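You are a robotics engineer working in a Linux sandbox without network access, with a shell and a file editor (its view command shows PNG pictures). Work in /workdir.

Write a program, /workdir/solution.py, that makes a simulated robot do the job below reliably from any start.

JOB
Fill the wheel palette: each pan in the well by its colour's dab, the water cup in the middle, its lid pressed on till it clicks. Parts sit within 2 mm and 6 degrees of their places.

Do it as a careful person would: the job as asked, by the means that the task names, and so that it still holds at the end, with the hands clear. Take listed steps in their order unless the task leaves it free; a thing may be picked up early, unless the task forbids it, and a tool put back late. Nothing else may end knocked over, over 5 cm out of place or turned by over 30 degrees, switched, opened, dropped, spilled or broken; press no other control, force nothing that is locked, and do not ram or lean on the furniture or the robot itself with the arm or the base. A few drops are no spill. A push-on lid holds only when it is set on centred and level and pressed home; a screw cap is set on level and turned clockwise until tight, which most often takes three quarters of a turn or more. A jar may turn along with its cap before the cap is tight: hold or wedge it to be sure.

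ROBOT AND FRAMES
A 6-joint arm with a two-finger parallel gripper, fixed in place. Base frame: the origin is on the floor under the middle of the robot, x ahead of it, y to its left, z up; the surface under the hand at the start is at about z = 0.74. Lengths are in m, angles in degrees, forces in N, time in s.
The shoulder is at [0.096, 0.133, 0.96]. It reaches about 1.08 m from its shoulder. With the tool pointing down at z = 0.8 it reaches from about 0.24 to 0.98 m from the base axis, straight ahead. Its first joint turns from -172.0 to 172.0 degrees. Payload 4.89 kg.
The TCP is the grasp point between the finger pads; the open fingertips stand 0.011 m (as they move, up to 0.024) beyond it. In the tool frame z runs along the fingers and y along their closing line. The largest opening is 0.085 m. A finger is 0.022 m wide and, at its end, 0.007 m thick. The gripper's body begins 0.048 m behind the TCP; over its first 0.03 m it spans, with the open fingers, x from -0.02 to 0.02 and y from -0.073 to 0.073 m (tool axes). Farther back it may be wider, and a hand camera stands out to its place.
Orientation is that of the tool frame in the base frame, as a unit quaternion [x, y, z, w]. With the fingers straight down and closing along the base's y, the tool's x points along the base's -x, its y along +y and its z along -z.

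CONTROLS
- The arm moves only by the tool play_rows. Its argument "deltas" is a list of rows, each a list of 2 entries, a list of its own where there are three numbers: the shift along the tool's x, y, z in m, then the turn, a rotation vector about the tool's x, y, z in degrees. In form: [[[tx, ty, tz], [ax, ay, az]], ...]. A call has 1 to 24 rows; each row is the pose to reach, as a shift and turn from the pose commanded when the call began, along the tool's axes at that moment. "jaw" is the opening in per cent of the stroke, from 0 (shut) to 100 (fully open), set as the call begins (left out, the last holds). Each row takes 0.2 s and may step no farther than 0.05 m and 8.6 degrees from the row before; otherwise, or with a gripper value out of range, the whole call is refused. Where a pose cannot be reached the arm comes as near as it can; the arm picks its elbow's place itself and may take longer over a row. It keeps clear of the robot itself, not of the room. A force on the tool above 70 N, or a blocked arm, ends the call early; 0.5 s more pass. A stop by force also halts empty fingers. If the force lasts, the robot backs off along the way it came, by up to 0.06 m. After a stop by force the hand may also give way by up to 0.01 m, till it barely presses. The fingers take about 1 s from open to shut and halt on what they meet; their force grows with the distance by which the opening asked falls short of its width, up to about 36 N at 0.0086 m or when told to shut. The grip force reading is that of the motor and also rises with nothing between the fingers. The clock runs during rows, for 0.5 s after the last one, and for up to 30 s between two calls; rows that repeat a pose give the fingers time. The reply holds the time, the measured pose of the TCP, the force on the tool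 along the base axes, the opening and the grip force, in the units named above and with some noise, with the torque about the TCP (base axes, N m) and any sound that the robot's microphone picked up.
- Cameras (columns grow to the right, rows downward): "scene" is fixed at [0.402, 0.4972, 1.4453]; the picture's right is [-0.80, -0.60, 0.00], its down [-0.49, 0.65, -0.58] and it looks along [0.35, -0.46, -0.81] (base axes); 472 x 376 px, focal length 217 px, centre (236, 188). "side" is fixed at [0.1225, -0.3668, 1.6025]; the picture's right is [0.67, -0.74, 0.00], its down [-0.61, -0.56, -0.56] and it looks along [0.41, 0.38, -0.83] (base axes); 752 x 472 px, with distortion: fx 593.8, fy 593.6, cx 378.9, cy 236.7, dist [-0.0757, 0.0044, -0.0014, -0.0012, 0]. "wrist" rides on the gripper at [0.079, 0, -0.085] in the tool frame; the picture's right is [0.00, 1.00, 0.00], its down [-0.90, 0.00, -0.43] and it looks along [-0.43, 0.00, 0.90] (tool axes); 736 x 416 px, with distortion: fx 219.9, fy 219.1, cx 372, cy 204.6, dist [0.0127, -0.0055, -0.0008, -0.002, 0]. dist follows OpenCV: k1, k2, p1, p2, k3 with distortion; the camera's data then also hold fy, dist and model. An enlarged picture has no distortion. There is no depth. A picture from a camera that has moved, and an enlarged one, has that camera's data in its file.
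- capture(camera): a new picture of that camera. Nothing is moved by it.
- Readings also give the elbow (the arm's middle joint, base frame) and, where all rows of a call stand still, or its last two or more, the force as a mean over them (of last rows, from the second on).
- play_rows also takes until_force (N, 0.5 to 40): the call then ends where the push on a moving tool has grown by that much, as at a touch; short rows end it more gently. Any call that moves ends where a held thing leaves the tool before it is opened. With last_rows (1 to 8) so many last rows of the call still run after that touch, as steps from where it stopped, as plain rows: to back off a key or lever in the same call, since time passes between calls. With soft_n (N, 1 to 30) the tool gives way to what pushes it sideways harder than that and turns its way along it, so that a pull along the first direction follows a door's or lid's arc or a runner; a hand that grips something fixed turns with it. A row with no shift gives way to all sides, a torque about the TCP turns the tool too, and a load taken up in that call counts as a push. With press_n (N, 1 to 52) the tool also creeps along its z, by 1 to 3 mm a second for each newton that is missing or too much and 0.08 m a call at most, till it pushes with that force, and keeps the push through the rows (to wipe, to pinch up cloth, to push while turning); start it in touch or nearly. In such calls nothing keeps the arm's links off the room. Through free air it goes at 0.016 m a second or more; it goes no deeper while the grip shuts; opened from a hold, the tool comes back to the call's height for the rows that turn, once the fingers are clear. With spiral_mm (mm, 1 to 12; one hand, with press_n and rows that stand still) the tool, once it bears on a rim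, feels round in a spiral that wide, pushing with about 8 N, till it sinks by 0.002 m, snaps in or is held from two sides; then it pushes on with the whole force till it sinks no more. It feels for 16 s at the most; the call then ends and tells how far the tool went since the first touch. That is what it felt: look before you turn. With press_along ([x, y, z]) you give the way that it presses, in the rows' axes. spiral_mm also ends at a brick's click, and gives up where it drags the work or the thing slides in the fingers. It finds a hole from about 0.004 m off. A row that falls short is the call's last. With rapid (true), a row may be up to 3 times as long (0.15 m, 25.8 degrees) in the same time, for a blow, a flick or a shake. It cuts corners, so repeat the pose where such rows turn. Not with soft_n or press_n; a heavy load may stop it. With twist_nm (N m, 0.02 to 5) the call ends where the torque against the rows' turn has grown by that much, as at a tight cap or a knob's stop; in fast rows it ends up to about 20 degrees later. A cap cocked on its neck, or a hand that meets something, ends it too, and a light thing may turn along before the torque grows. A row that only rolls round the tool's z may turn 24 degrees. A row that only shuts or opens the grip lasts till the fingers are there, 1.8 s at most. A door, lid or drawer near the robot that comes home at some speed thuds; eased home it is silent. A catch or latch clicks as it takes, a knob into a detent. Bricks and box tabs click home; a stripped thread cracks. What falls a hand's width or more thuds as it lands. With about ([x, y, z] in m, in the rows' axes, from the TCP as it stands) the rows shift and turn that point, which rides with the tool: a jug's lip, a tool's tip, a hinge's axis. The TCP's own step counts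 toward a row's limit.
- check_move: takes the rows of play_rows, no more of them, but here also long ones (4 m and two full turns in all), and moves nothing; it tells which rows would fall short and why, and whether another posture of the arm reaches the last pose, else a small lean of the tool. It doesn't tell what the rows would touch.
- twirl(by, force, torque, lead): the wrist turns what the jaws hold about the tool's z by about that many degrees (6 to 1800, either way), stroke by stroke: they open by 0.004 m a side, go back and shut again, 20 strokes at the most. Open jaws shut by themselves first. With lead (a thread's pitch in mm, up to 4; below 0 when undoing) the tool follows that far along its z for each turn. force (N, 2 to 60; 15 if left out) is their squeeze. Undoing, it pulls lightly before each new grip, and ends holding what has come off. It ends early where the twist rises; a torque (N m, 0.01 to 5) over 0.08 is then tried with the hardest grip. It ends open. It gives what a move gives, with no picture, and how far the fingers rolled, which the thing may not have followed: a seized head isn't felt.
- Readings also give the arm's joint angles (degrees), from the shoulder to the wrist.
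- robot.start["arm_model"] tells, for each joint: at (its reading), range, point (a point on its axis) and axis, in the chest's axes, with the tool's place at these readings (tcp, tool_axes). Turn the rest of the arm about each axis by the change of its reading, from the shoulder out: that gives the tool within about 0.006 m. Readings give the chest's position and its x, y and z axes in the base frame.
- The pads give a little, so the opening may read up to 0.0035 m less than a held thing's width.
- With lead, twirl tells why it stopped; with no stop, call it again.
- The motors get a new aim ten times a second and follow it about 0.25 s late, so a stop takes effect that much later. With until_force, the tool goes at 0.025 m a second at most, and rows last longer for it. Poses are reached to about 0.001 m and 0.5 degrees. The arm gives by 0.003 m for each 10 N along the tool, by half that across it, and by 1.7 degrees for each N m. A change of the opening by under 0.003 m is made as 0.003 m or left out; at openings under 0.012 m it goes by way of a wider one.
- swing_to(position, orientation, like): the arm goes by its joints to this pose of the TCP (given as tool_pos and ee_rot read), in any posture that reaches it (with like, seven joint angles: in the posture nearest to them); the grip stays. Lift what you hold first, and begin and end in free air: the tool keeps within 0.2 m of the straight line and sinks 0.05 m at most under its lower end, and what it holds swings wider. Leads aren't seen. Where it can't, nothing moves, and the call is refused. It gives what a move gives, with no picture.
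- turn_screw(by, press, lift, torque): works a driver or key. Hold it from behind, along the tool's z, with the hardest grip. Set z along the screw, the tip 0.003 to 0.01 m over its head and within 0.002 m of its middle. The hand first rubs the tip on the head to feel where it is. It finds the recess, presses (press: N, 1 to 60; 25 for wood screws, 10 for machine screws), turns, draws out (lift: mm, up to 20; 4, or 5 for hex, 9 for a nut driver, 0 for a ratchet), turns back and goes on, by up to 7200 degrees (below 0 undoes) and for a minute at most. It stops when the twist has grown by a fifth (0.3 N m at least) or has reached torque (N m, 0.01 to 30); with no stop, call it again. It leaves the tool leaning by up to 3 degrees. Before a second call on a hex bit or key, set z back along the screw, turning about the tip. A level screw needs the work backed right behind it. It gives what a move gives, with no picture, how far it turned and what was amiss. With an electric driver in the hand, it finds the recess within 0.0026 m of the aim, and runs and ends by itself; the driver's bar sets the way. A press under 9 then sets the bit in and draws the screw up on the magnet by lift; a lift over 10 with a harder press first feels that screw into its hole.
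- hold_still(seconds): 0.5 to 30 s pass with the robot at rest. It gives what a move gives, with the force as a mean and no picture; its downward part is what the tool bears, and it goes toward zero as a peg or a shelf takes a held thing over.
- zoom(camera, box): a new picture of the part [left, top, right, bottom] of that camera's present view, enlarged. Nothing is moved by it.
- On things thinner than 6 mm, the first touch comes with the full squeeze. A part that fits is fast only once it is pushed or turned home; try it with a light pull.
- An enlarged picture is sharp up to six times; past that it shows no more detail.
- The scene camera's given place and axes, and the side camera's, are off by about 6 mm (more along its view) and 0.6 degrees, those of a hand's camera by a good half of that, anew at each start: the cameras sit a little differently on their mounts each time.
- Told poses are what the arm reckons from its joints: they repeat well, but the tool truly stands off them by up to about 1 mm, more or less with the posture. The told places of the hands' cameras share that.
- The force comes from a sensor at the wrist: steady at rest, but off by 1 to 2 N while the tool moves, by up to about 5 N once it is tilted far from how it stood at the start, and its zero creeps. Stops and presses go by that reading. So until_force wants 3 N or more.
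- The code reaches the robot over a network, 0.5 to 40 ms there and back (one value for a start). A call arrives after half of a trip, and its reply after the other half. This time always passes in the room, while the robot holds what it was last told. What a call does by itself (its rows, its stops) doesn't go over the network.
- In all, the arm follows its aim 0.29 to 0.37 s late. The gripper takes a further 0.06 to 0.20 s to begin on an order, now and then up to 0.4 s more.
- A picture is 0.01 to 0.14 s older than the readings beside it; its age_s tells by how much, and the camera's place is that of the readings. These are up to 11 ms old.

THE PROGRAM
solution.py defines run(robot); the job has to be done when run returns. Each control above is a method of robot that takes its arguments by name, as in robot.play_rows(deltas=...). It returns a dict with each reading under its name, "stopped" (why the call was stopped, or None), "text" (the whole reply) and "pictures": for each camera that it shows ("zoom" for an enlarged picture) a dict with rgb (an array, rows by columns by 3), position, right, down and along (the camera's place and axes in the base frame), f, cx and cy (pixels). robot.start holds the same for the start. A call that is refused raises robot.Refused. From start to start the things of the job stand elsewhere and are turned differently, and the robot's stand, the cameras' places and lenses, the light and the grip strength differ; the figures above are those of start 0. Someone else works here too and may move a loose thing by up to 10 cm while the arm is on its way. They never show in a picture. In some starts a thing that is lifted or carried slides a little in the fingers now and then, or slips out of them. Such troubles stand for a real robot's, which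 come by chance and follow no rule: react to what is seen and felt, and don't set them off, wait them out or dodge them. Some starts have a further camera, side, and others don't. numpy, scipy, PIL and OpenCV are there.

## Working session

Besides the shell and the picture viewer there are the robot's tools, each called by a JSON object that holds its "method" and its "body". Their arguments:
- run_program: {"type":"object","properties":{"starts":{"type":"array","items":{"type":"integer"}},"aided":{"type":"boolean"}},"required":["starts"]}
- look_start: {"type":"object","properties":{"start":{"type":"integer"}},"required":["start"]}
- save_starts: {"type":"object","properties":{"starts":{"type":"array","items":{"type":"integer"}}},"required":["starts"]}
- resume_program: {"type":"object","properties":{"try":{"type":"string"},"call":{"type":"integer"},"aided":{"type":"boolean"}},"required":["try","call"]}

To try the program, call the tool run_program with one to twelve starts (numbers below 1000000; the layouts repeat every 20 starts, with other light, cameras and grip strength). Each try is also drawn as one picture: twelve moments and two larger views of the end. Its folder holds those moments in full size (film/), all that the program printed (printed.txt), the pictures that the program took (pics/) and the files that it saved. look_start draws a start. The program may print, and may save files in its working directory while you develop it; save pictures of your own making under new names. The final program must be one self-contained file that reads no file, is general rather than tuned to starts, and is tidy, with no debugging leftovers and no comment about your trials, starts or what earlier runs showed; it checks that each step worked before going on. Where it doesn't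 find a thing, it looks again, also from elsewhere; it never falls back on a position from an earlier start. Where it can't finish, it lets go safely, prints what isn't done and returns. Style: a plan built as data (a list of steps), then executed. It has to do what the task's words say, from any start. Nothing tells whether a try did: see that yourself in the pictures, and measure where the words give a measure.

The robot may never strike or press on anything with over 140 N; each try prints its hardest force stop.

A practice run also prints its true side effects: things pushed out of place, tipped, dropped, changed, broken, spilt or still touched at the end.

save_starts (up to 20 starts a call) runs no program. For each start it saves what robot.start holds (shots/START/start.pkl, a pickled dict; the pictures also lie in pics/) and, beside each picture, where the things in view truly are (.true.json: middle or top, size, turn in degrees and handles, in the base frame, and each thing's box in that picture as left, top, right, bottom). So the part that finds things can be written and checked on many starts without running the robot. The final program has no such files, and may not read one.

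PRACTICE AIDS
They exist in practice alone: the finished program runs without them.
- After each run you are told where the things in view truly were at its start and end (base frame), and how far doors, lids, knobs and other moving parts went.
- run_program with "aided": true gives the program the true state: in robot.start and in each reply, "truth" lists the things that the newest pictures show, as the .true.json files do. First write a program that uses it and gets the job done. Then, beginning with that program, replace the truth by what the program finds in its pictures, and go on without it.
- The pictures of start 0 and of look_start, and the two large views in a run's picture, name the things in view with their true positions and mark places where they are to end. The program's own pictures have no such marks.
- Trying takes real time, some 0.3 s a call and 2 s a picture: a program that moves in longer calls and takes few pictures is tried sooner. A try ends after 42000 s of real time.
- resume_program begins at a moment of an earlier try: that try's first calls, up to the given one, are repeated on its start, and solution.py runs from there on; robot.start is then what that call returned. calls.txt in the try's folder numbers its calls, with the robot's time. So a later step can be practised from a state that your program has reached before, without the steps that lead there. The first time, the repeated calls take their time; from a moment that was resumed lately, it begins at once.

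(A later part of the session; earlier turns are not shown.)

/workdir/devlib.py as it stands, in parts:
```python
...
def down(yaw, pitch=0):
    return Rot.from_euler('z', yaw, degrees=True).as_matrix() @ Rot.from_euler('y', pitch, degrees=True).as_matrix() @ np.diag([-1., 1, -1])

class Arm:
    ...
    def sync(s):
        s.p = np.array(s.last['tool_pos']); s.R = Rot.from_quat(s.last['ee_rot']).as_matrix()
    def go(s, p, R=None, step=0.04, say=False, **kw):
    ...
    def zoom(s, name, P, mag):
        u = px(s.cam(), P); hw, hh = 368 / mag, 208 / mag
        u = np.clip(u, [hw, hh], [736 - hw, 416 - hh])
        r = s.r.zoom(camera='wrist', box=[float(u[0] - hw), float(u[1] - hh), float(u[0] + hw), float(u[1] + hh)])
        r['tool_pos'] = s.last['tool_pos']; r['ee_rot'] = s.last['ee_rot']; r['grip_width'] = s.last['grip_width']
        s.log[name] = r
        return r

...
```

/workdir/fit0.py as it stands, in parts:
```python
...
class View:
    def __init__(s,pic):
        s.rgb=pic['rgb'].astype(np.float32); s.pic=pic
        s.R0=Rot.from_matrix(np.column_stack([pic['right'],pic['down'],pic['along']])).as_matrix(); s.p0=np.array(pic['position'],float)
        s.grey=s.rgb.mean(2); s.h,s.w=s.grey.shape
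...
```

View /workdir/v/a.png

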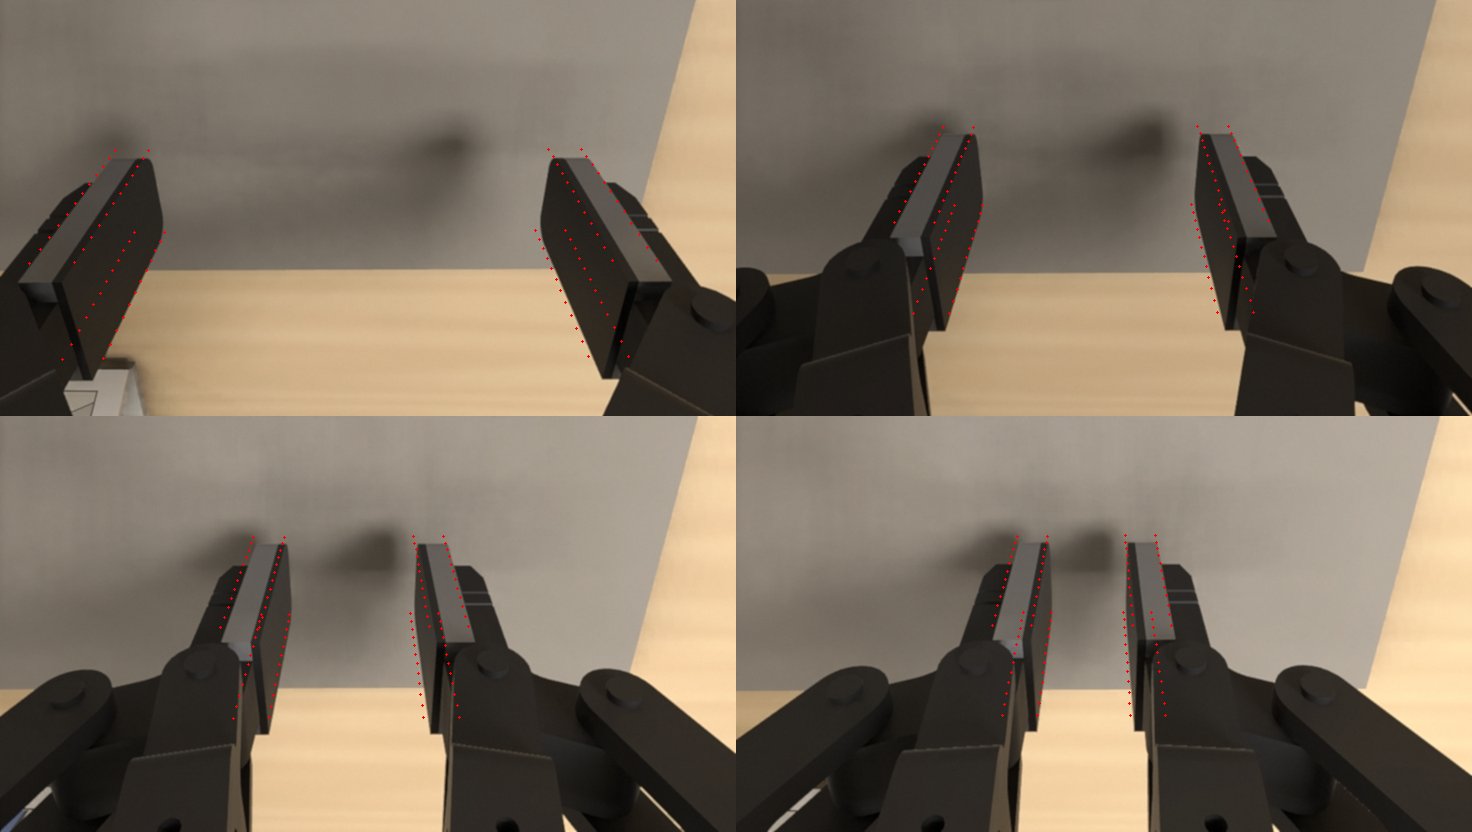

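```bash
cd /workdir; mkdir -p src; cat > src/10_geometry.py <<'EOF'
# ---------------------------------------------------------------- geometry

def frame(position=(0, 0, 0), turn=(0, 0, 0)):
    """A 4 x 4 pose from a position and a rotation vector in radians."""
    pose = np.eye(4)
    pose[:3, :3] = cv2.Rodrigues(np.array(turn, float))[0]
    pose[:3, 3] = position
    return pose


def spin(degrees, axis=UP):
    return frame(turn=np.radians(degrees) * np.asarray(axis, float))


def twist(pose):
    """Position and rotation vector of a pose, as six numbers."""
    return np.r_[pose[:3, 3], Rotation.from_matrix(pose[:3, :3]).as_rotvec()]


def carry(pose, points):
    return np.asarray(points, float) @ pose[:3, :3].T + pose[:3, 3]


def heading(pose):
    return np.degrees(np.arctan2(pose[1, 0], pose[0, 0]))


def tilt(pose):
    """Degrees between a pose's z axis and the vertical, up or down."""
    return np.degrees(np.arccos(min(1.0, abs(pose[2, 2]))))


def levelled(pose):
    return frame(pose[:3, 3]) @ spin(heading(pose))


def hand_pose(position, yaw=0.0, pitch=0.0):
    """The tool pointing down; at yaw 0 its camera is on the robot's side."""
    return frame(position) @ spin(yaw) @ spin(pitch, (0, 1, 0)) @ DOWNWARD


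def wrap(degrees, period=360.0):
    return (degrees + period / 2) % period - period / 2


def apart(a, b):
    """Distance of two poses as seen from above."""
    return float(np.hypot(*(a[:2, 3] - b[:2, 3])))


EOF
cat > src/20_view.py <<'EOF'
# ---------------------------------------------------------------- pictures and outline fitting

class View:
    """An enlarged wrist picture. `mount` is the shared correction of the camera's told place."""

    def __init__(self, picture, mount):
        self.rgb = np.asarray(picture["rgb"], np.float32)
        axes = np.column_stack([picture["right"], picture["down"], picture["along"]])
        self.told = frame(picture["position"], Rotation.from_matrix(axes).as_rotvec())
        self.focal = picture["f"]
        self.centre = np.array([picture["cx"], picture["cy"]]) - 0.5
        self.size = np.array(self.rgb.shape[1::-1])
        self.mount = mount
        self.white = self.rgb.min(axis=2)
        self.grey = self.rgb.mean(axis=2)

    def camera(self, change=0.0):
        mount = self.mount + change
        return self.told @ frame(mount[:3], mount[3:])

    def project(self, points, change=0.0):
        camera = self.camera(change)
        local = (np.asarray(points) - camera[:3, 3]) @ camera[:3, :3]
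        return local[..., :2] / np.maximum(local[..., 2:], 1e-3) * self.focal + self.centre

    def shows(self, pixels, margin=3):
        return np.all((pixels > margin) & (pixels < self.size - 1 - margin), axis=-1)

    def on_plane(self, pixels, z):
        camera = self.camera()
        flat = (np.asarray(pixels, float) - self.centre) / self.focal
        rays = np.concatenate([flat, np.ones_like(flat[..., :1])], axis=-1) @ camera[:3, :3].T
        return camera[:3, 3] + rays * (z - camera[2, 3]) / rays[..., 2:]

    def pixels_per_metre(self, point):
        camera = self.camera()
        return self.focal / ((point - camera[:3, 3]) @ camera[:3, 2])

    def colours(self, points):
        return sample(self.rgb, self.project(points)[None])[0]


def sample(image, pixels):
    pixels = pixels.astype(np.float32)
    return cv2.remap(image, pixels[..., 0], pixels[..., 1], cv2.INTER_LINEAR,
                     borderMode=cv2.BORDER_REPLICATE)


def edge_rows(points, outward, rise):
    """Outline points as rows of place, outward normal and +1 or -1: brighter or darker outside."""
    return np.column_stack([points, outward, np.full(len(points), rise)])


def circle(radius, rise, z=0.0, count=60):
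    angle = np.arange(count) * 2 * np.pi / count
    outward = np.column_stack([np.cos(angle), np.sin(angle), np.zeros(count)])
    return edge_rows(outward * radius + z * UP, outward, rise)


def rectangle(length, width, rise, z=0.0, count=10, corner=2.5 * MM):
    rows = []
    for side in (1, -1):
        for x in np.linspace(corner - length / 2, length / 2 - corner, count):
            rows.append([x, side * width / 2, z, 0, side, 0, rise])
        for y in np.linspace(corner - width / 2, width / 2 - corner, count * 2 // 3):
            rows.append([side * length / 2, y, z, side, 0, 0, rise])
    return np.array(rows)


def moved(rows, pose):
    return np.column_stack([carry(pose, rows[:, :3]), rows[:, 3:6] @ pose[:3, :3].T, rows[:, 6]])


def facing(rows, eye):
    """Cosine between each outline point's normal and its way to the eye."""
    way = eye - rows[:, :3]
    return (way * rows[:, 3:6]).sum(axis=1) / np.linalg.norm(way, axis=1)


def find_edges(view, image, rows, pose, reach):
    """Looks for the strongest brightness step across each outline point, within reach (m)."""
    points = carry(pose, rows[:, :3])
    outward = rows[:, 3:6] @ pose[:3, :3].T
    pixels = view.project(points)
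    along = view.project(points + 1e-4 * np.cross(outward, pose[:3, 2])) - pixels
    along /= np.linalg.norm(along, axis=1, keepdims=True) + 1e-12
    across = along[:, ::-1] * [-1, 1]
    across *= np.sign((across * (view.project(points + 1e-4 * outward) - pixels)).sum(axis=1))[:, None]
    span = np.ceil(max(2.0, reach * view.pixels_per_metre(pose[:3, 3]))) + 2
    offsets = np.arange(-span, span + 0.1, 0.5)
    line = pixels[:, None] + across[:, None] * offsets[None, :, None]
    profile = np.mean([sample(image, line + k * along[:, None]) for k in range(-2, 3)], axis=0)
    slope = 2 * rows[:, 6:] * gaussian_filter1d(profile, 1.5, axis=1, order=1)
    best = slope[:, 4:-4].argmax(axis=1) + 4
    before, peak, after = (slope[np.arange(len(rows)), best + k] for k in (-1, 0, 1))
    shift = offsets[best] + np.clip(0.25 * (before - after) / np.minimum(before - 2 * peak + after, -1e-9), -0.5, 0.5)
    shown = view.shows(pixels)
    found = shown & (peak > 1.5) & (peak >= before) & (peak >= after)
    return rows[found, :3], (pixels + across * shift[:, None])[found], across[found], int(shown.sum())


def fit_outline(views, outline, pose, reaches, spread, anchor=None, images=None, mount_spread=None):
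    """Moves a pose till outline(eye) lies on the edges in the views.

    `spread` holds how far the pose may stray from the anchor, along and about the anchor's axes.
    With `mount_spread` the camera's mount is fitted too. Returns the pose and the share of the
    outline that lies on edges.
    """
    anchor = pose if anchor is None else anchor
    images = images or [view.white for view in views]
    mount = views[0].mount
    count = 6 if mount_spread is None else 12
    spread = np.r_[spread, np.ones(6) if mount_spread is None else mount_spread]
    state = np.r_[twist(inv(anchor) @ pose), np.zeros(6)]
    scale = np.mean([view.pixels_per_metre(pose[:3, 3]) for view in views])

    def posed(values):
        return anchor @ frame(values[:3], values[3:6])

    def misfit(values, edges):
        return np.concatenate([((view.project(carry(posed(values), points), values[6:]) - pixels) * across).sum(axis=1)
                               for view, (points, pixels, across, _) in zip(views, edges)])

    share = 0.0
    for reach in reaches:
        pose = posed(state)
        edges = [find_edges(view, image, outline(carry(inv(pose), view.camera()[:3, 3])), pose, reach)
                 for view, image in zip(views, images)]
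        if sum(len(edge[0]) for edge in edges) < 8:
            return pose, 0.0
        for soft in np.maximum(0.4, reach * scale * np.array([0.6, 0.4, 0.25, 0.15, 0.1])):
            error = misfit(state, edges)
            slopes = np.column_stack([(misfit(state + 1e-6 * unit, edges) - error) / 1e-6 for unit in np.eye(12)[:count]])
            weight = 1 / (1 + (error / soft) ** 2) * 20 * len(views) / (len(error) * soft ** 2)
            prior = 1 / spread[:count] ** 2
            state[:count] -= np.linalg.solve(slopes.T @ (slopes * weight[:, None]) + np.diag(prior),
                                             slopes.T @ (weight * error) + prior * (state + np.r_[np.zeros(6), mount])[:count])
        share = np.sum(np.abs(misfit(state, edges)) < max(1.0, 0.2 * MM * scale)) / sum(edge[3] for edge in edges)
        mount += state[6:]
        state[6:] = 0
    return posed(state), float(share)


EOF
cat > src/00_head.py <<'EOF'
import cv2
import numpy as np
from numpy.linalg import inv
from scipy.ndimage import gaussian_filter1d
from scipy.optimize import linear_sum_assignment
from scipy.spatial.transform import Rotation

MM = 0.001
DEG = np.pi / 180
UP = np.array([0.0, 0.0, 1.0])
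DOWNWARD = np.diag([-1.0, 1.0, -1.0, 1.0])

EOF
cat src/00* src/10* src/20* > eng.py
cat > fit2.py <<'EOF'
from eng import *
import pickle
from scipy.optimize import minimize_scalar
np.set_printoptions(suppress=True,linewidth=200,precision=2)
L=pickle.load(open('runs/004_start0/log.pkl','rb')); mount=np.load('cal0.npy')[:6]
def VV(n): return [View(L[f'{n}{i}']['pictures']['zoom'],mount) for i in range(4)]
S=np.r_[[5*MM]*3,10*DEG,10*DEG,1e-4]
def resid(V,rows,pose,reach,vis=None):
    out=[]
    for v in V:
        r=rows if vis is None else rows[vis(facing(rows,carry(inv(pose),v.camera()[:3,3])))]
        P,u,n,_=find_edges(v,v.white,r,pose,reach)
        d=((u-v.project(carry(pose,P)))*n).sum(1)/v.pixels_per_metre(pose[:3,3])*1000
        out.append(np.percentile(d,[25,50,75]))
    print('   resid mm',*out)
V=VV('water_cup')
for r in (18.5,19,19.5):
    T,q=fit_outline(V,lambda e:circle(r*MM,1),frame([.6402,-.125,.788]),np.array([2,1,.5,.4])*MM,S); print(r,twist(T)*1000,q)
T,q=fit_outline(V,lambda e:circle(19*MM,1),frame([.6402,-.125,.788]),np.array([2,1,.5,.4])*MM,S)
resid(V,circle(19*MM,1),T,.5*MM)
for z in (-.5,-1,-1.5,-2): print('outer',z); resid(V,circle(22*MM,-1,z*MM),T,.8*MM,lambda f:f<0)
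print('foot'); resid(V,circle(22*MM,-1,-40*MM),T,1*MM,lambda f:f>0)
V=VV('cup_lid')
for r,z0,z1 in ((25,-.5,-12),(25.3,-.5,-11.5),(24.7,-.5,-11.5),(25,-1,-11),(25,-.7,-11.7)):
    def lid(e):
        a,b=circle(r*MM,1,z0*MM),circle(r*MM,1,z1*MM)
        return np.vstack([a[facing(a,e)<0],b[facing(b,e)>0]])
    T,q=fit_outline(V,lid,frame([.6362,-.290,.758],[.3,0,0]),np.array([4,2,1,.5,.4])*MM,S); print(r,z0,z1,twist(T)*1000,tilt(T),q)
    resid(V,circle(r*MM,1,z0*MM),T,.8*MM,lambda f:f<0);resid(V,circle(r*MM,1,z1*MM),T,.8*MM,lambda f:f>0)
V=VV('brown_watercolour_pan')
T=frame([.59332,.17088,.760],[0,0,-.026])
for nm,rows in (('inner',rectangle(.029,.018,1)),('outer',rectangle(.031,.020,-1))):
    print(nm,'near');resid(V,rows,T,.5*MM,lambda f:f>0.1)
    print(nm,'side');resid(V[:1],rows,T,.5*MM,lambda f:abs(f)<0.1)
    print(nm,'far');resid(V,rows,T,.5*MM,lambda f:f<-0.1)
S[5]=.2
for nm,o in (('inner',lambda e:rectangle(.029,.018,1)),('both',lambda e:np.vstack([rectangle(.029,.018,1),rectangle(.031,.02,-1)]))):
  for v in V:
    t,q=fit_outline([v],o,T,np.array([.8,.5,.4,.4])*MM,S); print(nm,twist(inv(T)@t)*np.r_[1e3,1e3,1e3,57,57,57],q)
EOF
python3 fit2.py
```

```text
18.5 [ 639.7  -125.03  789.03    0.45  -35.24    0.  ] 0.5541666666666667
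19 [ 640.25 -124.98  788.29    0.76   12.86    0.  ] 0.9416666666666667
19.5 [ 640.79 -125.07  787.48    1.33   57.63   -0.  ] 0.5083333333333333
   resid mm [-0.07 -0.    0.02] [-0.2  -0.09  0.04] [-0.06 -0.02 -0.01] [-0.09 -0.02  0.03]
outer -0.5
   resid mm [0.18 0.33 0.42] [0.15 0.26 0.29] [0.21 0.32 0.42] [0.29 0.48 0.76]
outer -1
   resid mm [0.29 0.55 0.68] [0.28 0.45 0.54] [0.33 0.54 0.68] [0.29 0.59 0.76]
outer -1.5
   resid mm [0.29 0.51 0.79] [0.37 0.65 0.79] [0.34 0.53 0.76] [0.19 0.44 0.64]
outer -2
   resid mm [0.24 0.39 0.55] [0.3  0.53 0.73] [0.43 0.58 0.64] [0.14 0.38 0.67]
foot
   resid mm [-0.5  -0.42 -0.3 ] [-0.32 -0.27 -0.16] [-0.42 -0.35 -0.21] [-0.71 -0.61 -0.52]
25 -0.5 -12 [ 636.04 -289.02  759.18  295.57   -0.71   -0.11] 16.934793786394003 0.7958333333333333
   resid mm [-0.13  0.05  0.14] [0.03 0.09 0.15] [-0.01  0.    0.02] [-0.13 -0.05  0.  ]
   resid mm [-0.17 -0.12 -0.06] [-0.86 -0.64 -0.34] [-0.    0.01  0.07] [0.03 0.07 0.16]
25.3 -0.5 -11.5 [ 635.98 -289.09  758.83  302.59   -6.45   -0.97] 17.341148273705212 0.6041666666666666
   resid mm [-0.25 -0.12 -0.02] [-0.25 -0.04  0.02] [-0.16 -0.08  0.02] [-0.09 -0.01  0.04]
   resid mm [-0.3  -0.28 -0.22] [-0.78 -0.58 -0.23] [-0.12 -0.07 -0.03] [0.   0.02 0.05]
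24.7 -0.5 -11.5 [ 635.89 -288.48  759.48  267.56  -16.2    -2.45] 15.358057292113726 0.5083333333333333
   resid mm [-0.07  0.12  0.5 ] [0.05 0.15 0.53] [-0.01  0.13  0.27] [-0.39 -0.13  0.01]
   resid mm [-0.15 -0.07  0.14] [-0.42 -0.18  0.15] [-0.03  0.1   0.23] [0.03 0.09 0.25]
25 -1 -11 [ 635.87 -288.65  759.21  267.53  -30.13   -4.55] 15.425051886598983 0.5875
   resid mm [-0.07  0.05  0.33] [0.12 0.17 0.24] [-0.    0.08  0.25] [-0.22 -0.05  0.19]
   resid mm [-0.15 -0.11  0.06] [-0.66 -0.48 -0.15] [0.03 0.1  0.15] [0.03 0.06 0.14]
25 -0.7 -11.7 [ 635.92 -288.91  759.32  286.53   -9.52   -1.44] 16.426287055584933 0.7708333333333334
   resid mm [-0.1   0.07  0.2 ] [0.1  0.12 0.14] [-0.01  0.02  0.04] [-0.19 -0.08  0.01]
   resid mm [-0.17 -0.14 -0.07] [-0.83 -0.65 -0.26] [0.01 0.06 0.11] [0.07 0.09 0.15]
inner near
   resid mm [-0.07 -0.07 -0.06] [-0.07 -0.06  0.06] [-0.01  0.    0.01] [-0.04 -0.03 -0.02]
inner side
   resid mm [-0.15 -0.11  0.09]
inner far
   resid mm [0.06 0.08 0.11] [-0.05  0.16  0.19] [0.   0.01 0.01] [-0.03 -0.03 -0.02]
outer near
   resid mm [-0.15 -0.14 -0.09] [-0.24 -0.22 -0.08] [-0.11 -0.06 -0.05] [-0.03 -0.03 -0.02]
outer side
   resid mm [0.03 0.04 0.05]
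outer far
   resid mm [0.06 0.06 0.06] [-0.09  0.03  0.04] [-0.02 -0.01  0.02] [0.02 0.02 0.03]
inner [ 0.17  0.13 -0.19 -0.53 -0.29 -0.05] 0.90625
inner [-0.11  0.04  0.21  0.8   0.39  0.12] 1.0
inner [ 0.03 -0.02 -0.06 -0.16 -0.01 -0.01] 1.0
inner [-1.14 -0.17  0.61  0.12  0.37 -0.04] 0.9375
both [ 0.14  0.06 -0.11 -0.62 -0.09 -0.09] 1.0
both [ 0.02  0.29 -0.36 -0.16 -0.09 -0.02] 0.984375
both [ 0.04 -0.08 -0.12  0.09  0.13 -0.02] 0.984375
both [-0.12 -0.18  0.08  0.06  0.06  0.05] 0.96875
```

```bash
cd /workdir; cat eng.py devlib.py > solution.py; python3 - <<'EOF' >> solution.py
import numpy as np
print('MOUNT=np.array(%s)'%np.load('cal0.npy')[:6].round(6).tolist())
EOF
cat >> solution.py <<'EOF'
np.set_printoptions(suppress=True,linewidth=200,precision=2)
def run(robot):
    a = Arm(robot)
    def meas():
        return frame(a.last['tool_pos'], Rot.from_quat(a.last['ee_rot']).as_rotvec())
    def settle(p, R, n=4):
        a.go(p, R)
        for i in range(n):
            M = meas(); e = np.array(p) - M[:3, 3]; er = Rot.from_matrix(R @ M[:3, :3].T)
            print('   err', e * 1000, er.as_rotvec(degrees=True))
            if np.abs(e).max() < 0.00016: break
            a.go(a.p + e, er.as_matrix() @ a.R)
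    def txt(r): print('  ', ' | '.join(l for l in r['text'].split('\n') if not l.startswith(('joint', 'elbow', 'chest'))))
    PAL = frame([.5882, .02593, .760], [0, 0, -.002])
    S = np.r_[[3*MM]*3, 10*DEG, 10*DEG, 10*DEG]
    both = lambda e: np.vstack([rectangle(.029,.018,1), rectangle(.031,.02,-1)])
    for name, c, yaw, k, off in [('brown', [.59332, .17088], -1.5, 1, 0), ('teal', [.5933, .231], 8, 5, 0.0012)]:
        a.go([*c, 0.86], down(0), jaw=36)
        a.go([*c, 0.82], down(yaw))
        v = View(a.zoom(name + 'pre', [*c, .76], 6)['pictures']['zoom'], MOUNT)
        T, q = fit_outline([v], both, frame([*c, .76], [0, 0, yaw * DEG]), np.array([1.5, .8, .5, .4]) * MM, np.r_[3*MM,3*MM,1e-5,1e-4,1e-4,.1]); print(name, twist(T) * 1000, q)
        c = T[:2, 3]; yaw = heading(T)
        settle([*c, .760 - .0065 + .0238], down(yaw))
        a.go(a.p, jaw=12, say=True); a.go(a.p, say=True)
        v = View(a.zoom(name + 'grip', [*c, .76], 6)['pictures']['zoom'], MOUNT)
        T, q = fit_outline([v], both, T, np.array([1, .5, .4]) * MM, S); H = inv(meas()) @ T; print('inhand', twist(DOWNWARD @ H) * np.r_[1e3,1e3,1e3,57,57,57], q)
        a.go(a.p + [0, 0, .04])
        W = PAL @ spin(40 * k) @ frame([.062, 0, 0]); wy = wrap(heading(W), 180)
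        a.go(W[:3, 3] + [0, 0, .065], down(wy))
        v = View(a.zoom(name + 'hover', W[:3, 3] + [0, 0, .025], 3.5)['pictures']['zoom'], MOUNT)
        T, q = fit_outline([v], both, meas() @ H, np.array([1, .5, .4]) * MM, S); H2 = inv(meas()) @ T; print('inhand', twist(DOWNWARD @ H2) * np.r_[1e3,1e3,1e3,57,57,57], q)
        W2, q = fit_outline([v], lambda e: rectangle(.0317, .0207, 1), W, np.array([1, .5, .4]) * MM, np.r_[3*MM,3*MM,1e-5,1e-4,1e-4,.1]); print('well', twist(inv(W) @ W2) * np.r_[1e3,1e3,1e3,57,57,57], q)
        G = frame(W2[:3, 3] + [off, off, .014]) @ spin(wrap(heading(W2), 180)) @ inv(H2)
        settle(G[:3, 3], down(heading(G @ DOWNWARD)))
        a.zoom(name + 'low', W[:3, 3], 5)
        a.go(a.p - [0, 0, .010], step=.001, until_force=4, say=True)
        print('   pan foot below top', (.760 - (meas() @ H2)[2, 3] + .012) * 1000)
        if off:
            a.last = robot.play_rows(deltas=[[[0,0,0],[0,0,0]]] * 2, press_n=8, spiral_mm=3); txt(a.last); a.sync()
            print('   pan foot below top', (.760 - (meas() @ H2)[2, 3] + .012) * 1000)
        a.zoom(name + 'in', W[:3, 3], 5)
        a.go(a.p, jaw=34, say=True)
        a.go(a.p + [0, 0, .045])
        v = View(a.zoom(name + 'after', W[:3, 3], 6)['pictures']['zoom'], MOUNT)
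        T, q = fit_outline([v], both, W2 @ frame([0, 0, .007]), np.array([2, 1, .5, .4]) * MM, S); print('seated', twist(inv(W2) @ T) * np.r_[1e3,1e3,1e3,57,57,57], q)
        a.go([a.p[0], a.p[1], .86])
    c = np.array([.64025, -.12498])
    a.go([*c, .86], down(0), jaw=68)
    settle([*c, .788 - .022 + .021], down(0))
    a.go(a.p, jaw=42, say=True); a.go(a.p, say=True)
    a.zoom('cupgrip', [*c, .775], 3)
    a.go(a.p + [0, 0, .03])
    a.go([*PAL[:2, 3], a.p[2]])
    a.zoom('cuphover', [*PAL[:2, 3], .79], 2.5)
    settle([*PAL[:2, 3], .787 + .014], down(0))
    a.go(a.p - [0, 0, .012], step=.001, until_force=4, say=True)
    a.go(a.p, jaw=66, say=True)
    a.go(a.p + [0, 0, .06])
    a.zoom('cupafter', [*PAL[:2, 3], .78], 4)
    Lid = frame([.63604, -.28902, .75918], [.2956, 0, 0])
    G = Lid @ spin(90) @ frame([0, 0, .0205 - .006]) @ DOWNWARD
    a.go([*G[:2, 3], .86], down(90), jaw=72)
    a.go(G[:3, 3] - .04 * G[:3, 2], G[:3, :3])
    settle(G[:3, 3], G[:3, :3])
    a.go(a.p, jaw=49, say=True); a.go(a.p, say=True)
    a.zoom('lidgrip', Lid[:3, 3], 3)
    a.go(a.p + [0, 0, .07])
    a.go([*PAL[:2, 3], .85], down(0))
    a.zoom('lidhover', [*PAL[:2, 3], .815], 2.5)
    settle([*PAL[:2, 3], .796 + .012 + .0145 + .003], down(0))
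    a.go(a.p - [0, 0, .016], step=.001, until_force=4, say=True)
    for n in (8, 15, 25, 35, 45):
        a.last = robot.play_rows(deltas=[[[0,0,0],[0,0,0]]] * 6, press_n=n); txt(a.last); a.sync()
        if 'click' in a.last['text']: break
    a.zoom('lidin', [*PAL[:2, 3], .8], 3)
    a.go(a.p, jaw=72, say=True)
    a.go(a.p + [0, 0, .06])
    a.zoom('lidafter', [*PAL[:2, 3], .79], 4)
    pickle.dump(a.log, open('log.pkl', 'wb'))
EOF
```

```text
(no output)
```

{"method": "run_program", "body": {"starts": [0], "aided": true}}

```text
start 0: the program ran to its end; ended at 118 s after 102 calls; force stops 0; side effects: none; picture: runs/005_start0/film.png
truly, at the start (base frame, m): red watercolour pan middle [0.443, 0.013, 0.746], turned -48.0 degrees; orange watercolour pan middle [0.52, -0.291, 0.752], turned 119.0 degrees; yellow watercolour pan middle [0.58, 0.315, 0.754], turned 45.0 degrees; green watercolour pan middle [0.55, -0.123, 0.754], turned -178.0 degrees; teal watercolour pan middle [0.594, 0.231, 0.754], turned 8.0 degrees; blue watercolour pan middle [0.492, 0.282, 0.754], turned 126.0 degrees; purple watercolour pan middle [0.491, -0.146, 0.754], turned -33.0 degrees; pink watercolour pan middle [0.524, 0.231, 0.754], turned 2.0 degrees; brown watercolour pan middle [0.594, 0.171, 0.754], turned -1.0 degrees; water cup middle [0.641, -0.125, 0.768], turned -108.0 degrees; cup lid middle [0.637, -0.288, 0.753], turned 93.0 degrees; wheel palette middle [0.589, 0.026, 0.754], turned -90.0 degrees; palette project board middle [0.594, 0.026, 0.744], turned -90.0 degrees; palette leaflet middle [0.854, -0.042, 0.873], turned -91.0 degrees
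truly, at the end (base frame, m): red watercolour pan middle [0.443, 0.013, 0.746], turned -48.0 degrees; orange watercolour pan middle [0.52, -0.291, 0.752], turned 119.0 degrees; yellow watercolour pan middle [0.58, 0.315, 0.754], turned 45.0 degrees; green watercolour pan middle [0.55, -0.123, 0.754], turned -178.0 degrees; teal watercolour pan middle [0.531, 0.004, 0.762], turned 19.0 degrees; blue watercolour pan middle [0.492, 0.282, 0.754], turned 126.0 degrees; purple watercolour pan middle [0.491, -0.146, 0.754], turned -33.0 degrees; pink watercolour pan middle [0.524, 0.231, 0.754], turned 2.0 degrees; brown watercolour pan middle [0.636, 0.065, 0.762], turned 40.0 degrees; water cup middle [0.589, 0.026, 0.778], turned -108.0 degrees; cup lid middle [0.59, 0.025, 0.794], turned 0.0 degrees; wheel palette middle [0.589, 0.025, 0.754], turned -90.0 degrees; palette project board middle [0.594, 0.026, 0.744], turned -90.0 degrees; palette leaflet middle [0.854, -0.042, 0.873], turned -91.0 degrees
 by as much as was asked; the commanded pose now lies on the row's line, as far along as the tool got"}
go [0.59 0.03 0.8 ] -> [0.5878, 0.0268, 0.7997] F [0.0, 0.2, 0.1] w 0.0564 0.1 None {'mean force': [0.01, 0.17, 0.44]}
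   err [ 0.04  0.66 -1.35] [ 0.34 -0.01  0.08]
   err [ 0.54 -0.34  0.65] [-0.39  0.06  0.17]
   err [-0.06  0.46 -0.25] [ 0.34 -0.01  0.08]
   err [-0.36 -0.94 -0.45] [-0.06 -0.34 -0.46]
go [ 0.64 -0.29  0.77] -> [0.6359, -0.2939, 0.7727] F [0.3, -0.7, 0.0] w 0.0501 31.5 None {'mean force': [0.39, -0.56, 0.27]}
go [ 0.64 -0.29  0.77] -> [0.6359, -0.2939, 0.7727] F [0.2, -0.5, 0.1] w 0.0501 30.7 None {'mean force': [0.31, -0.61, 0.1]}
   err [0.   0.43 0.2 ] [ 0.   -0.11 -0.11]
   err [-0.7  -0.27  0.4 ] [0.34 0.23 0.34]
   err [ 0.7  -0.57 -0.8 ] [ 0.   -0.11 -0.11]
   err [-0.1   0.43  0.3 ] [ 0.   -0.11 -0.11]
go [0.59 0.03 0.81] -> [0.5886, 0.0255, 0.824] F [0.2, -0.4, 0.8] w 0.0501 30.7 stopped in row 5: the force on the tool changed by as much as was asked; the commanded pose now lies on the row's line, as far along as the tool got {'stopped in row 5': "the force on the tool changed by as much as was asked; the commanded pose now lies on the row's line, as far along as the tool got"}
   t: 107.7 | tool_pos: [0.5886, 0.0255, 0.8237] | ee_rot: [-0.001, 1.0, -0.003, 0.001] | wrist_force: [0.1, -1.8, 7.5] | mean force: [-0.07, -1.25, 7.1] | moment: [-0.04, -0.04, -0.01] | grip_width: 0.0501 | finger_force: 31.3
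   t: 109.5 | tool_pos: [0.5878, 0.0252, 0.8181] | ee_rot: [-0.001, 1.0, -0.003, -0.002] | wrist_force: [0.8, 0.1, 0.7] | mean force: [-0.86, -1.61, 11.61] | moment: [-0.06, 0.04, 0.0] | grip_width: 0.0504 | finger_force: 30.8
   t: 111.4 | tool_pos: [0.5892, 0.0241, 0.8108] | ee_rot: [-0.001, 1.0, 0.004, 0.004] | wrist_force: [-1.6, -4.6, 19.9] | mean force: [-1.36, -3.33, 16.45] | moment: [0.16, 0.08, 0.0] | grip_width: 0.0504 | finger_force: 31.5 | heard: snap
   t: 113.2 | tool_pos: [0.5894, 0.0245, 0.795] | ee_rot: [-0.001, 1.0, 0.003, 0.004] | wrist_force: [-0.4, -5.2, 18.7] | mean force: [-0.74, -4.76, 20.56] | moment: [0.22, 0.06, 0.03] | grip_width: 0.0504 | finger_force: 30.8
   t: 115.0 | tool_pos: [0.5903, 0.0251, 0.7804] | ee_rot: [-0.002, 1.0, 0.007, 0.004] | wrist_force: [-3.4, -1.0, 37.8] | mean force: [-2.08, -2.86, 29.57] | moment: [0.46, 0.16, 0.02] | grip_width: 0.0507 | finger_force: 31.4
go [0.59 0.03 0.78] -> [0.5903, 0.0251, 0.7809] F [0.5, -0.3, 0.0] w 0.0612 0.1 None {'mean force': [0.56, -0.25, 0.26]}
```

```bash
cd /workdir; sed -e "s/{'mean force.*//; s/the force on the tool changed.*//" runs/005_start0/printed.txt | cut -c1-520
```

```text
brown [593.32 170.61 760.    -0.    -0.   -24.21] 1.0
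   err [ 0.12 -0.69 -0.8 ] [ 0.11 -0.23  0.1 ]
   err [-0.28  0.11  0.2 ] [-0.34  0.23  0.1 ]
   err [-0.28  0.11  0.2 ] [ 0.11 -0.23 -0.36]
   err [0.62 0.61 0.2 ] [0.12 0.46 0.1 ]
go [0.59 0.17 0.78] -> [0.5938, 0.1708, 0.7772] F [0.1, 0.1, 0.1] w 0.0201 30.5 None 
go [0.59 0.17 0.78] -> [0.5938, 0.1708, 0.7772] F [0.3, 0.0, 0.2] w 0.0201 30.1 None 
inhand [  1.74   0.17 -20.4    0.4   -3.28  -0.22] 0.896551724137931
inhand [  2.68   0.28 -20.96   0.16  -3.13  -0.24] 0.828125
well [ 0.14  0.36 -0.    0.   -0.    0.04] 0.40625
   err [-0.07 -0.39 -0.12] [ 0.11  0.04 -0.22]
   err [ 0.63  0.01 -0.32] [0.11 0.04 0.39]
   err [-0.97  0.41 -0.22] [-0.28 -0.23 -0.22]
   err [ 0.63  0.11 -0.22] [ 0.11  0.04 -0.18]
go [0.63 0.07 0.78] -> [0.6352, 0.0654, 0.7855] F [-0.8, 0.2, 1.5] w 0.0201 30.5 None {}
   pan foot below top 7.463118862237262
go [0.63 0.07 0.78] -> [0.6353, 0.0655, 0.7845] F [0.0, 0.0, 0.4] w 0.0288 0.1 None 
seated [-0.28  0.21  7.42  1.14 -0.25  0.07] 0.9375
teal [593.27 230.78 760.     0.     0.   142.62] 0.828125
   err [-0.13  0.08 -1.1 ] [ 0.02 -0.23 -0.09]
   err [-0.33  0.18  0.1 ] [-0.37  0.32 -0.09]
   err [ 0.27 -0.72 -0.1 ] [ 0.33  0.14 -0.09]
   err [-0.33 -0.12 -0.2 ] [-0.11 -0.12  0.38]
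go [0.59 0.23 0.78] -> [0.5928, 0.2302, 0.7766] F [-0.2, 0.5, 0.0] w 0.0201 32.3 None 
go [0.59 0.23 0.78] -> [0.5928, 0.2302, 0.7766] F [-0.1, 0.5, 0.0] w 0.0201 32.2 None 
inhand [  3.31   0.36 -20.1    0.13  -3.24  -0.14] 0.8620689655172413
inhand [  3.64   0.32 -21.76  -0.08  -3.39  -0.12] 0.796875
well [-0.33 -0.17 -0.   -0.    0.   -0.15] 0.375
   err [ 0.47 -0.11 -0.76] [-0.23 -0.04  0.05]
   err [-0.83  0.29  0.24] [0.19 0.27 0.05]
   err [ 0.47 -0.01  0.34] [-0.23 -0.04  0.05]
   err [ 0.37 -0.01  0.34] [-0.23 -0.04  0.05]
go [0.53 0.01 0.79] -> [0.5298, 0.0056, 0.7894] F [0.0, -0.3, 0.3] w 0.0201 32.2 stopped in row 10: 
   pan foot below top 4.384570828760415
   t: 55.8 | tool_pos: [0.5298, 0.0028, 0.7859] | ee_rot: [-0.167, 0.986, 0.001, 0.0] | wrist_force: [0.7, -3.3, 0.6] | mean force: [-0.33, -0.06, 7.72] | moment: [-0.14, 0.03, 0.06] | grip_width: 0.0201 | finger_force: 32.3 | the tool went since the first touch: [0.0, -0.0024, -0.003] | stopped in row 2: it sank and bears again, or is held from two sides; the commanded pose is now the measured one
   pan foot below top 7.860426510965291
go [0.53 0.   0.79] -> [0.5298, 0.0029, 0.7858] F [0.3, 0.3, -0.5] w 0.0288 0.1 None 
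seated [ 0.06  1.65  6.41  0.07  0.73 -0.78] 0.890625
   err [ 0.85 -0.38  0.5 ] [0. 0. 0.]
   err [-0.65 -0.08  0.5 ] [0. 0. 0.]
   err [ 1.15 -0.58 -0.5 ] [0. 0. 0.]
   err [-0.55 -0.28  0.4 ] [0. 0. 0.]
go [ 0.64 -0.13  0.79] -> [0.64, -0.1253, 0.7876] F [0.1, -0.3, -0.1] w 0.0435 28.0 None 
go [ 0.64 -0.13  0.79] -> [0.64, -0.1253, 0.7876] F [0.4, -0.2, -0.3] w 0.0435 27.4 None 
   err [ 0.4  -0.67  0.2 ] [0.11 0.   0.  ]
   err [-0.3   0.03  0.3 ] [0.11 0.   0.  ]
   err [-0.3   0.03 -0.7 ] [-0.34 -0.34  0.  ]
   err [0.7  0.63 0.4 ] [-0.34  0.34  0.  ]
go [0.59 0.03 0.79] -> [0.5879, 0.0267, 0.7997] F [0.0, 0.1, 0.7] w 0.0435 28.1 stopped in row 4: 
go [0.59 0.03 0.8 ] -> [0.5878, 0.0268, 0.7997] F [0.0, 0.2, 0.1] w 0.0564 0.1 None 
   err [ 0.04  0.66 -1.35] [ 0.34 -0.01  0.08]
   err [ 0.54 -0.34  0.65] [-0.39  0.06  0.17]
   err [-0.06  0.46 -0.25] [ 0.34 -0.01  0.08]
   err [-0.36 -0.94 -0.45] [-0.06 -0.34 -0.46]
go [ 0.64 -0.29  0.77] -> [0.6359, -0.2939, 0.7727] F [0.3, -0.7, 0.0] w 0.0501 31.5 None 
go [ 0.64 -0.29  0.77] -> [0.6359, -0.2939, 0.7727] F [0.2, -0.5, 0.1] w 0.0501 30.7 None 
   err [0.   0.43 0.2 ] [ 0.   -0.11 -0.11]
   err [-0.7  -0.27  0.4 ] [0.34 0.23 0.34]
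   err [ 0.7  -0.57 -0.8 ] [ 0.   -0.11 -0.11]
   err [-0.1   0.43  0.3 ] [ 0.   -0.11 -0.11]
go [0.59 0.03 0.81] -> [0.5886, 0.0255, 0.824] F [0.2, -0.4, 0.8] w 0.0501 30.7 stopped in row 5: 
   t: 107.7 | tool_pos: [0.5886, 0.0255, 0.8237] | ee_rot: [-0.001, 1.0, -0.003, 0.001] | wrist_force: [0.1, -1.8, 7.5] | mean force: [-0.07, -1.25, 7.1] | moment: [-0.04, -0.04, -0.01] | grip_width: 0.0501 | finger_force: 31.3
   t: 109.5 | tool_pos: [0.5878, 0.0252, 0.8181] | ee_rot: [-0.001, 1.0, -0.003, -0.002] | wrist_force: [0.8, 0.1, 0.7] | mean force: [-0.86, -1.61, 11.61] | moment: [-0.06, 0.04, 0.0] | grip_width: 0.0504 | finger_force: 30.8
   t: 111.4 | tool_pos: [0.5892, 0.0241, 0.8108] | ee_rot: [-0.001, 1.0, 0.004, 0.004] | wrist_force: [-1.6, -4.6, 19.9] | mean force: [-1.36, -3.33, 16.45] | moment: [0.16, 0.08, 0.0] | grip_width: 0.0504 | finger_force: 31.5 | heard: snap
   t: 113.2 | tool_pos: [0.5894, 0.0245, 0.795] | ee_rot: [-0.001, 1.0, 0.003, 0.004] | wrist_force: [-0.4, -5.2, 18.7] | mean force: [-0.74, -4.76, 20.56] | moment: [0.22, 0.06, 0.03] | grip_width: 0.0504 | finger_force: 30.8
   t: 115.0 | tool_pos: [0.5903, 0.0251, 0.7804] | ee_rot: [-0.002, 1.0, 0.007, 0.004] | wrist_force: [-3.4, -1.0, 37.8] | mean force: [-2.08, -2.86, 29.57] | moment: [0.46, 0.16, 0.02] | grip_width: 0.0507 | finger_force: 31.4
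go [0.59 0.03 0.78] -> [0.5903, 0.0251, 0.7809] F [0.5, -0.3, 0.0] w 0.0612 0.1 None 
```

```bash
cd /workdir; python3 -c "
import pickle,numpy as np,cv2
L=pickle.load(open('runs/005_start0/log.pkl','rb'))
ns=['browngrip','brownhover','brownlow','brownin','brownafter','tealin','cupgrip','cuphover','cupafter','lidhover','lidin','lidafter']
ims=[L[n]['pictures']['zoom']['rgb'][:,128:608] for n in ns]
cv2.imwrite('v/a.png',np.vstack([np.hstack(ims[i:i+3]) for i in range(0,12,3)])[...,::-1])
"
```

```text
(no output)
```

View /workdir/v/a.png

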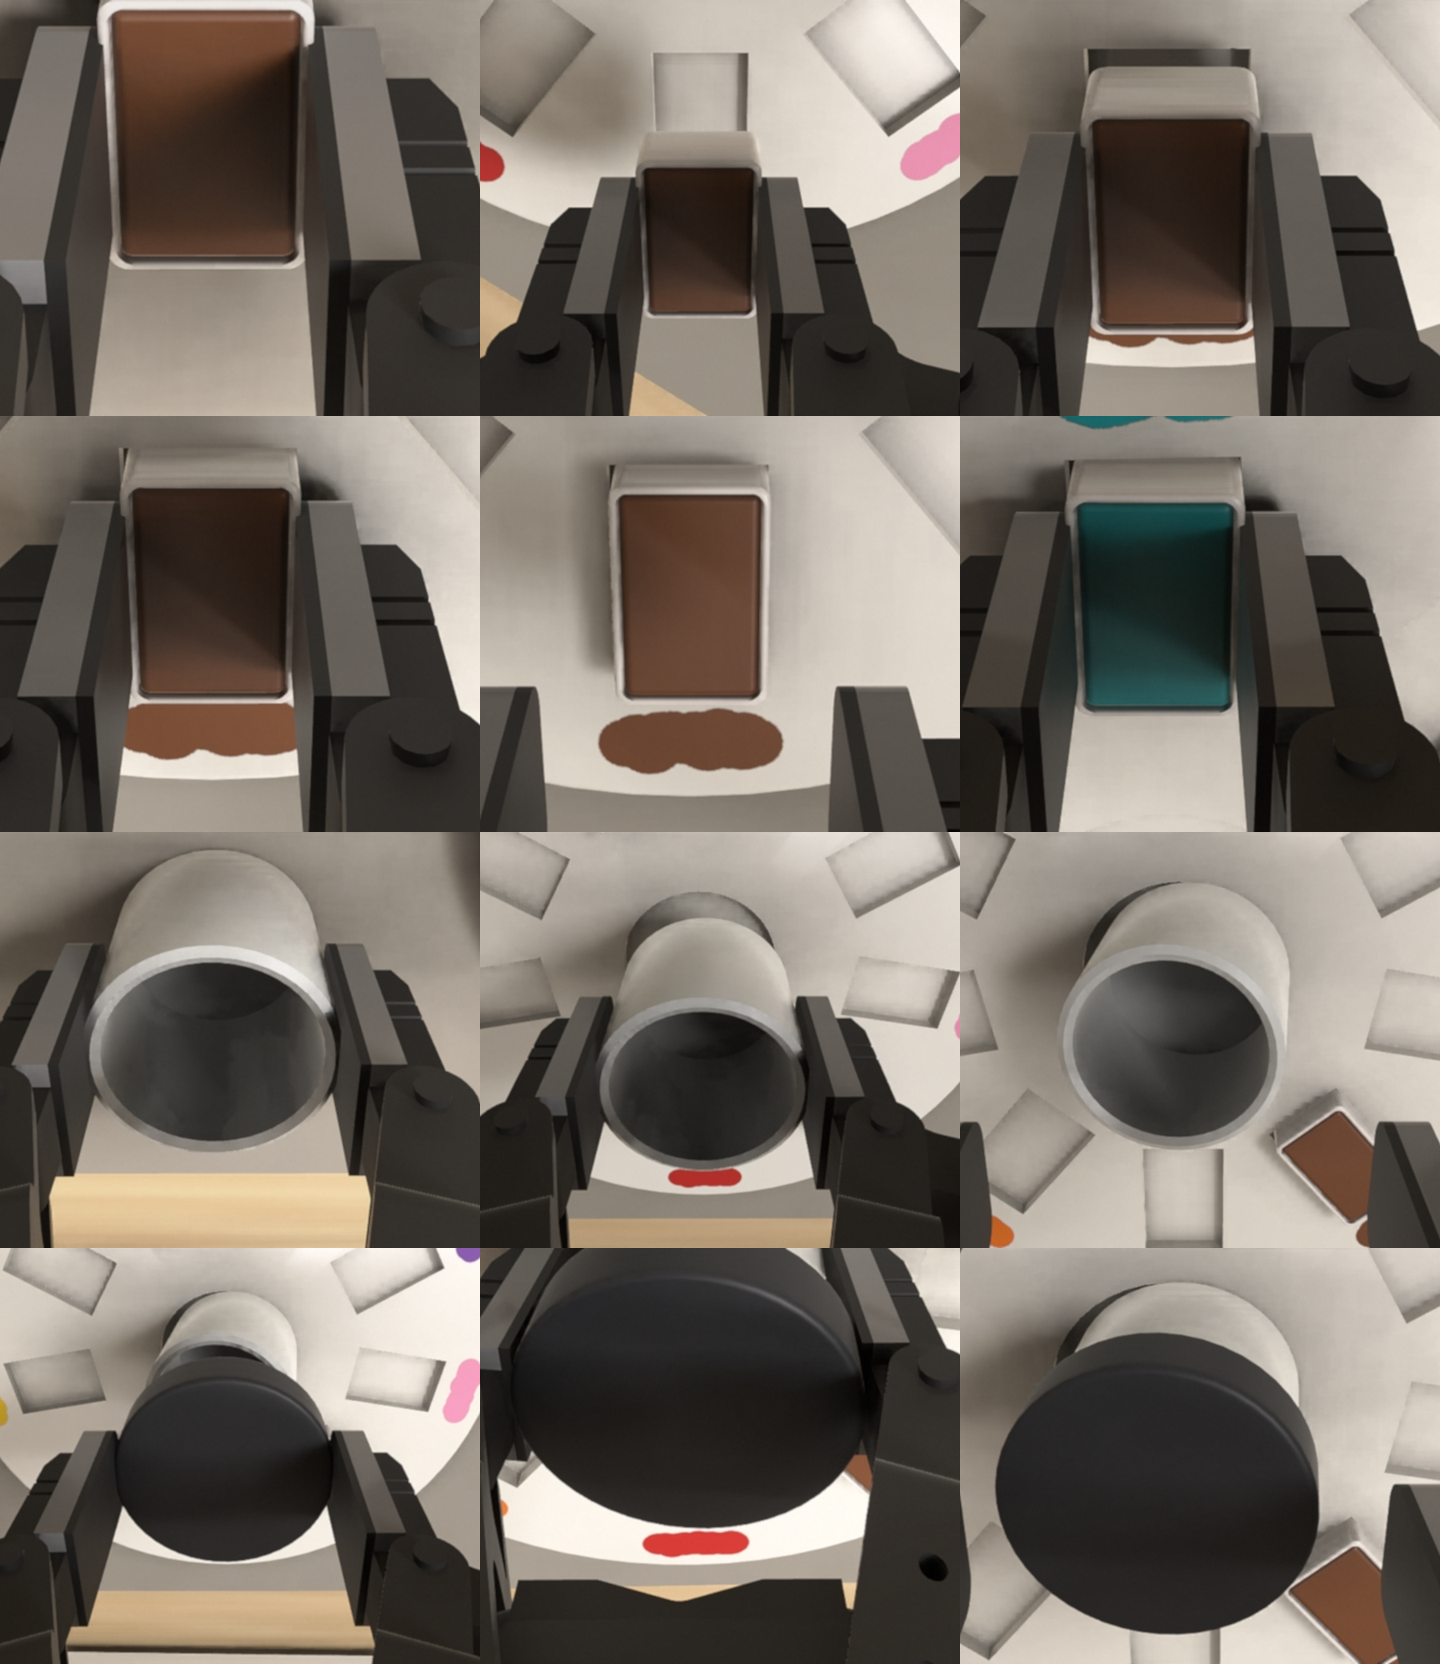

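```bash
cd /workdir; cat eng.py devlib.py > solution.py; cat >> solution.py <<'EOF'
np.set_printoptions(suppress=True,linewidth=200,precision=2)
def run(robot):
    a = Arm(robot)
    a.go([.64, .06, .86], down(0))
    def rd(r):
        M = frame(r['tool_pos'], Rot.from_quat(r['ee_rot']).as_rotvec()) @ DOWNWARD
        return np.r_[(M[:3, 3] - [.64, .06, .86]) * 1000, twist(M)[3:] / DEG]
    for ax in range(3):
        out = []
        for s in [1] * 8 + [-1] * 8:
            d = np.zeros(3); d[ax] = s * .0002
            out.append(rd(a.go(a.p + d)))
        out = np.array(out); print('axis', ax); print(out.T)
    print('hold'); print(np.array([rd(a.go(a.p)) for i in range(6)]).T)
    print('reapproach')
    out = []
    for i in range(6):
        a.go(a.p + [0, 0, .01]); out.append(rd(a.go(a.p - [0, 0, .01])))
    print(np.array(out).T)
    print('reapproach, slow')
    out = []
    for i in range(6):
        a.go(a.p + [0, 0, .006]); out.append(rd(a.go(a.p - [0, 0, .006], step=.001)))
    print(np.array(out).T)
    print('descend in 1mm calls')
    print(np.array([rd(a.go(a.p - [0, 0, .001])) + [0, 0, i + 1, 0, 0, 0] for i in range(12)]).T)
EOF
```

```text
(no output)
```

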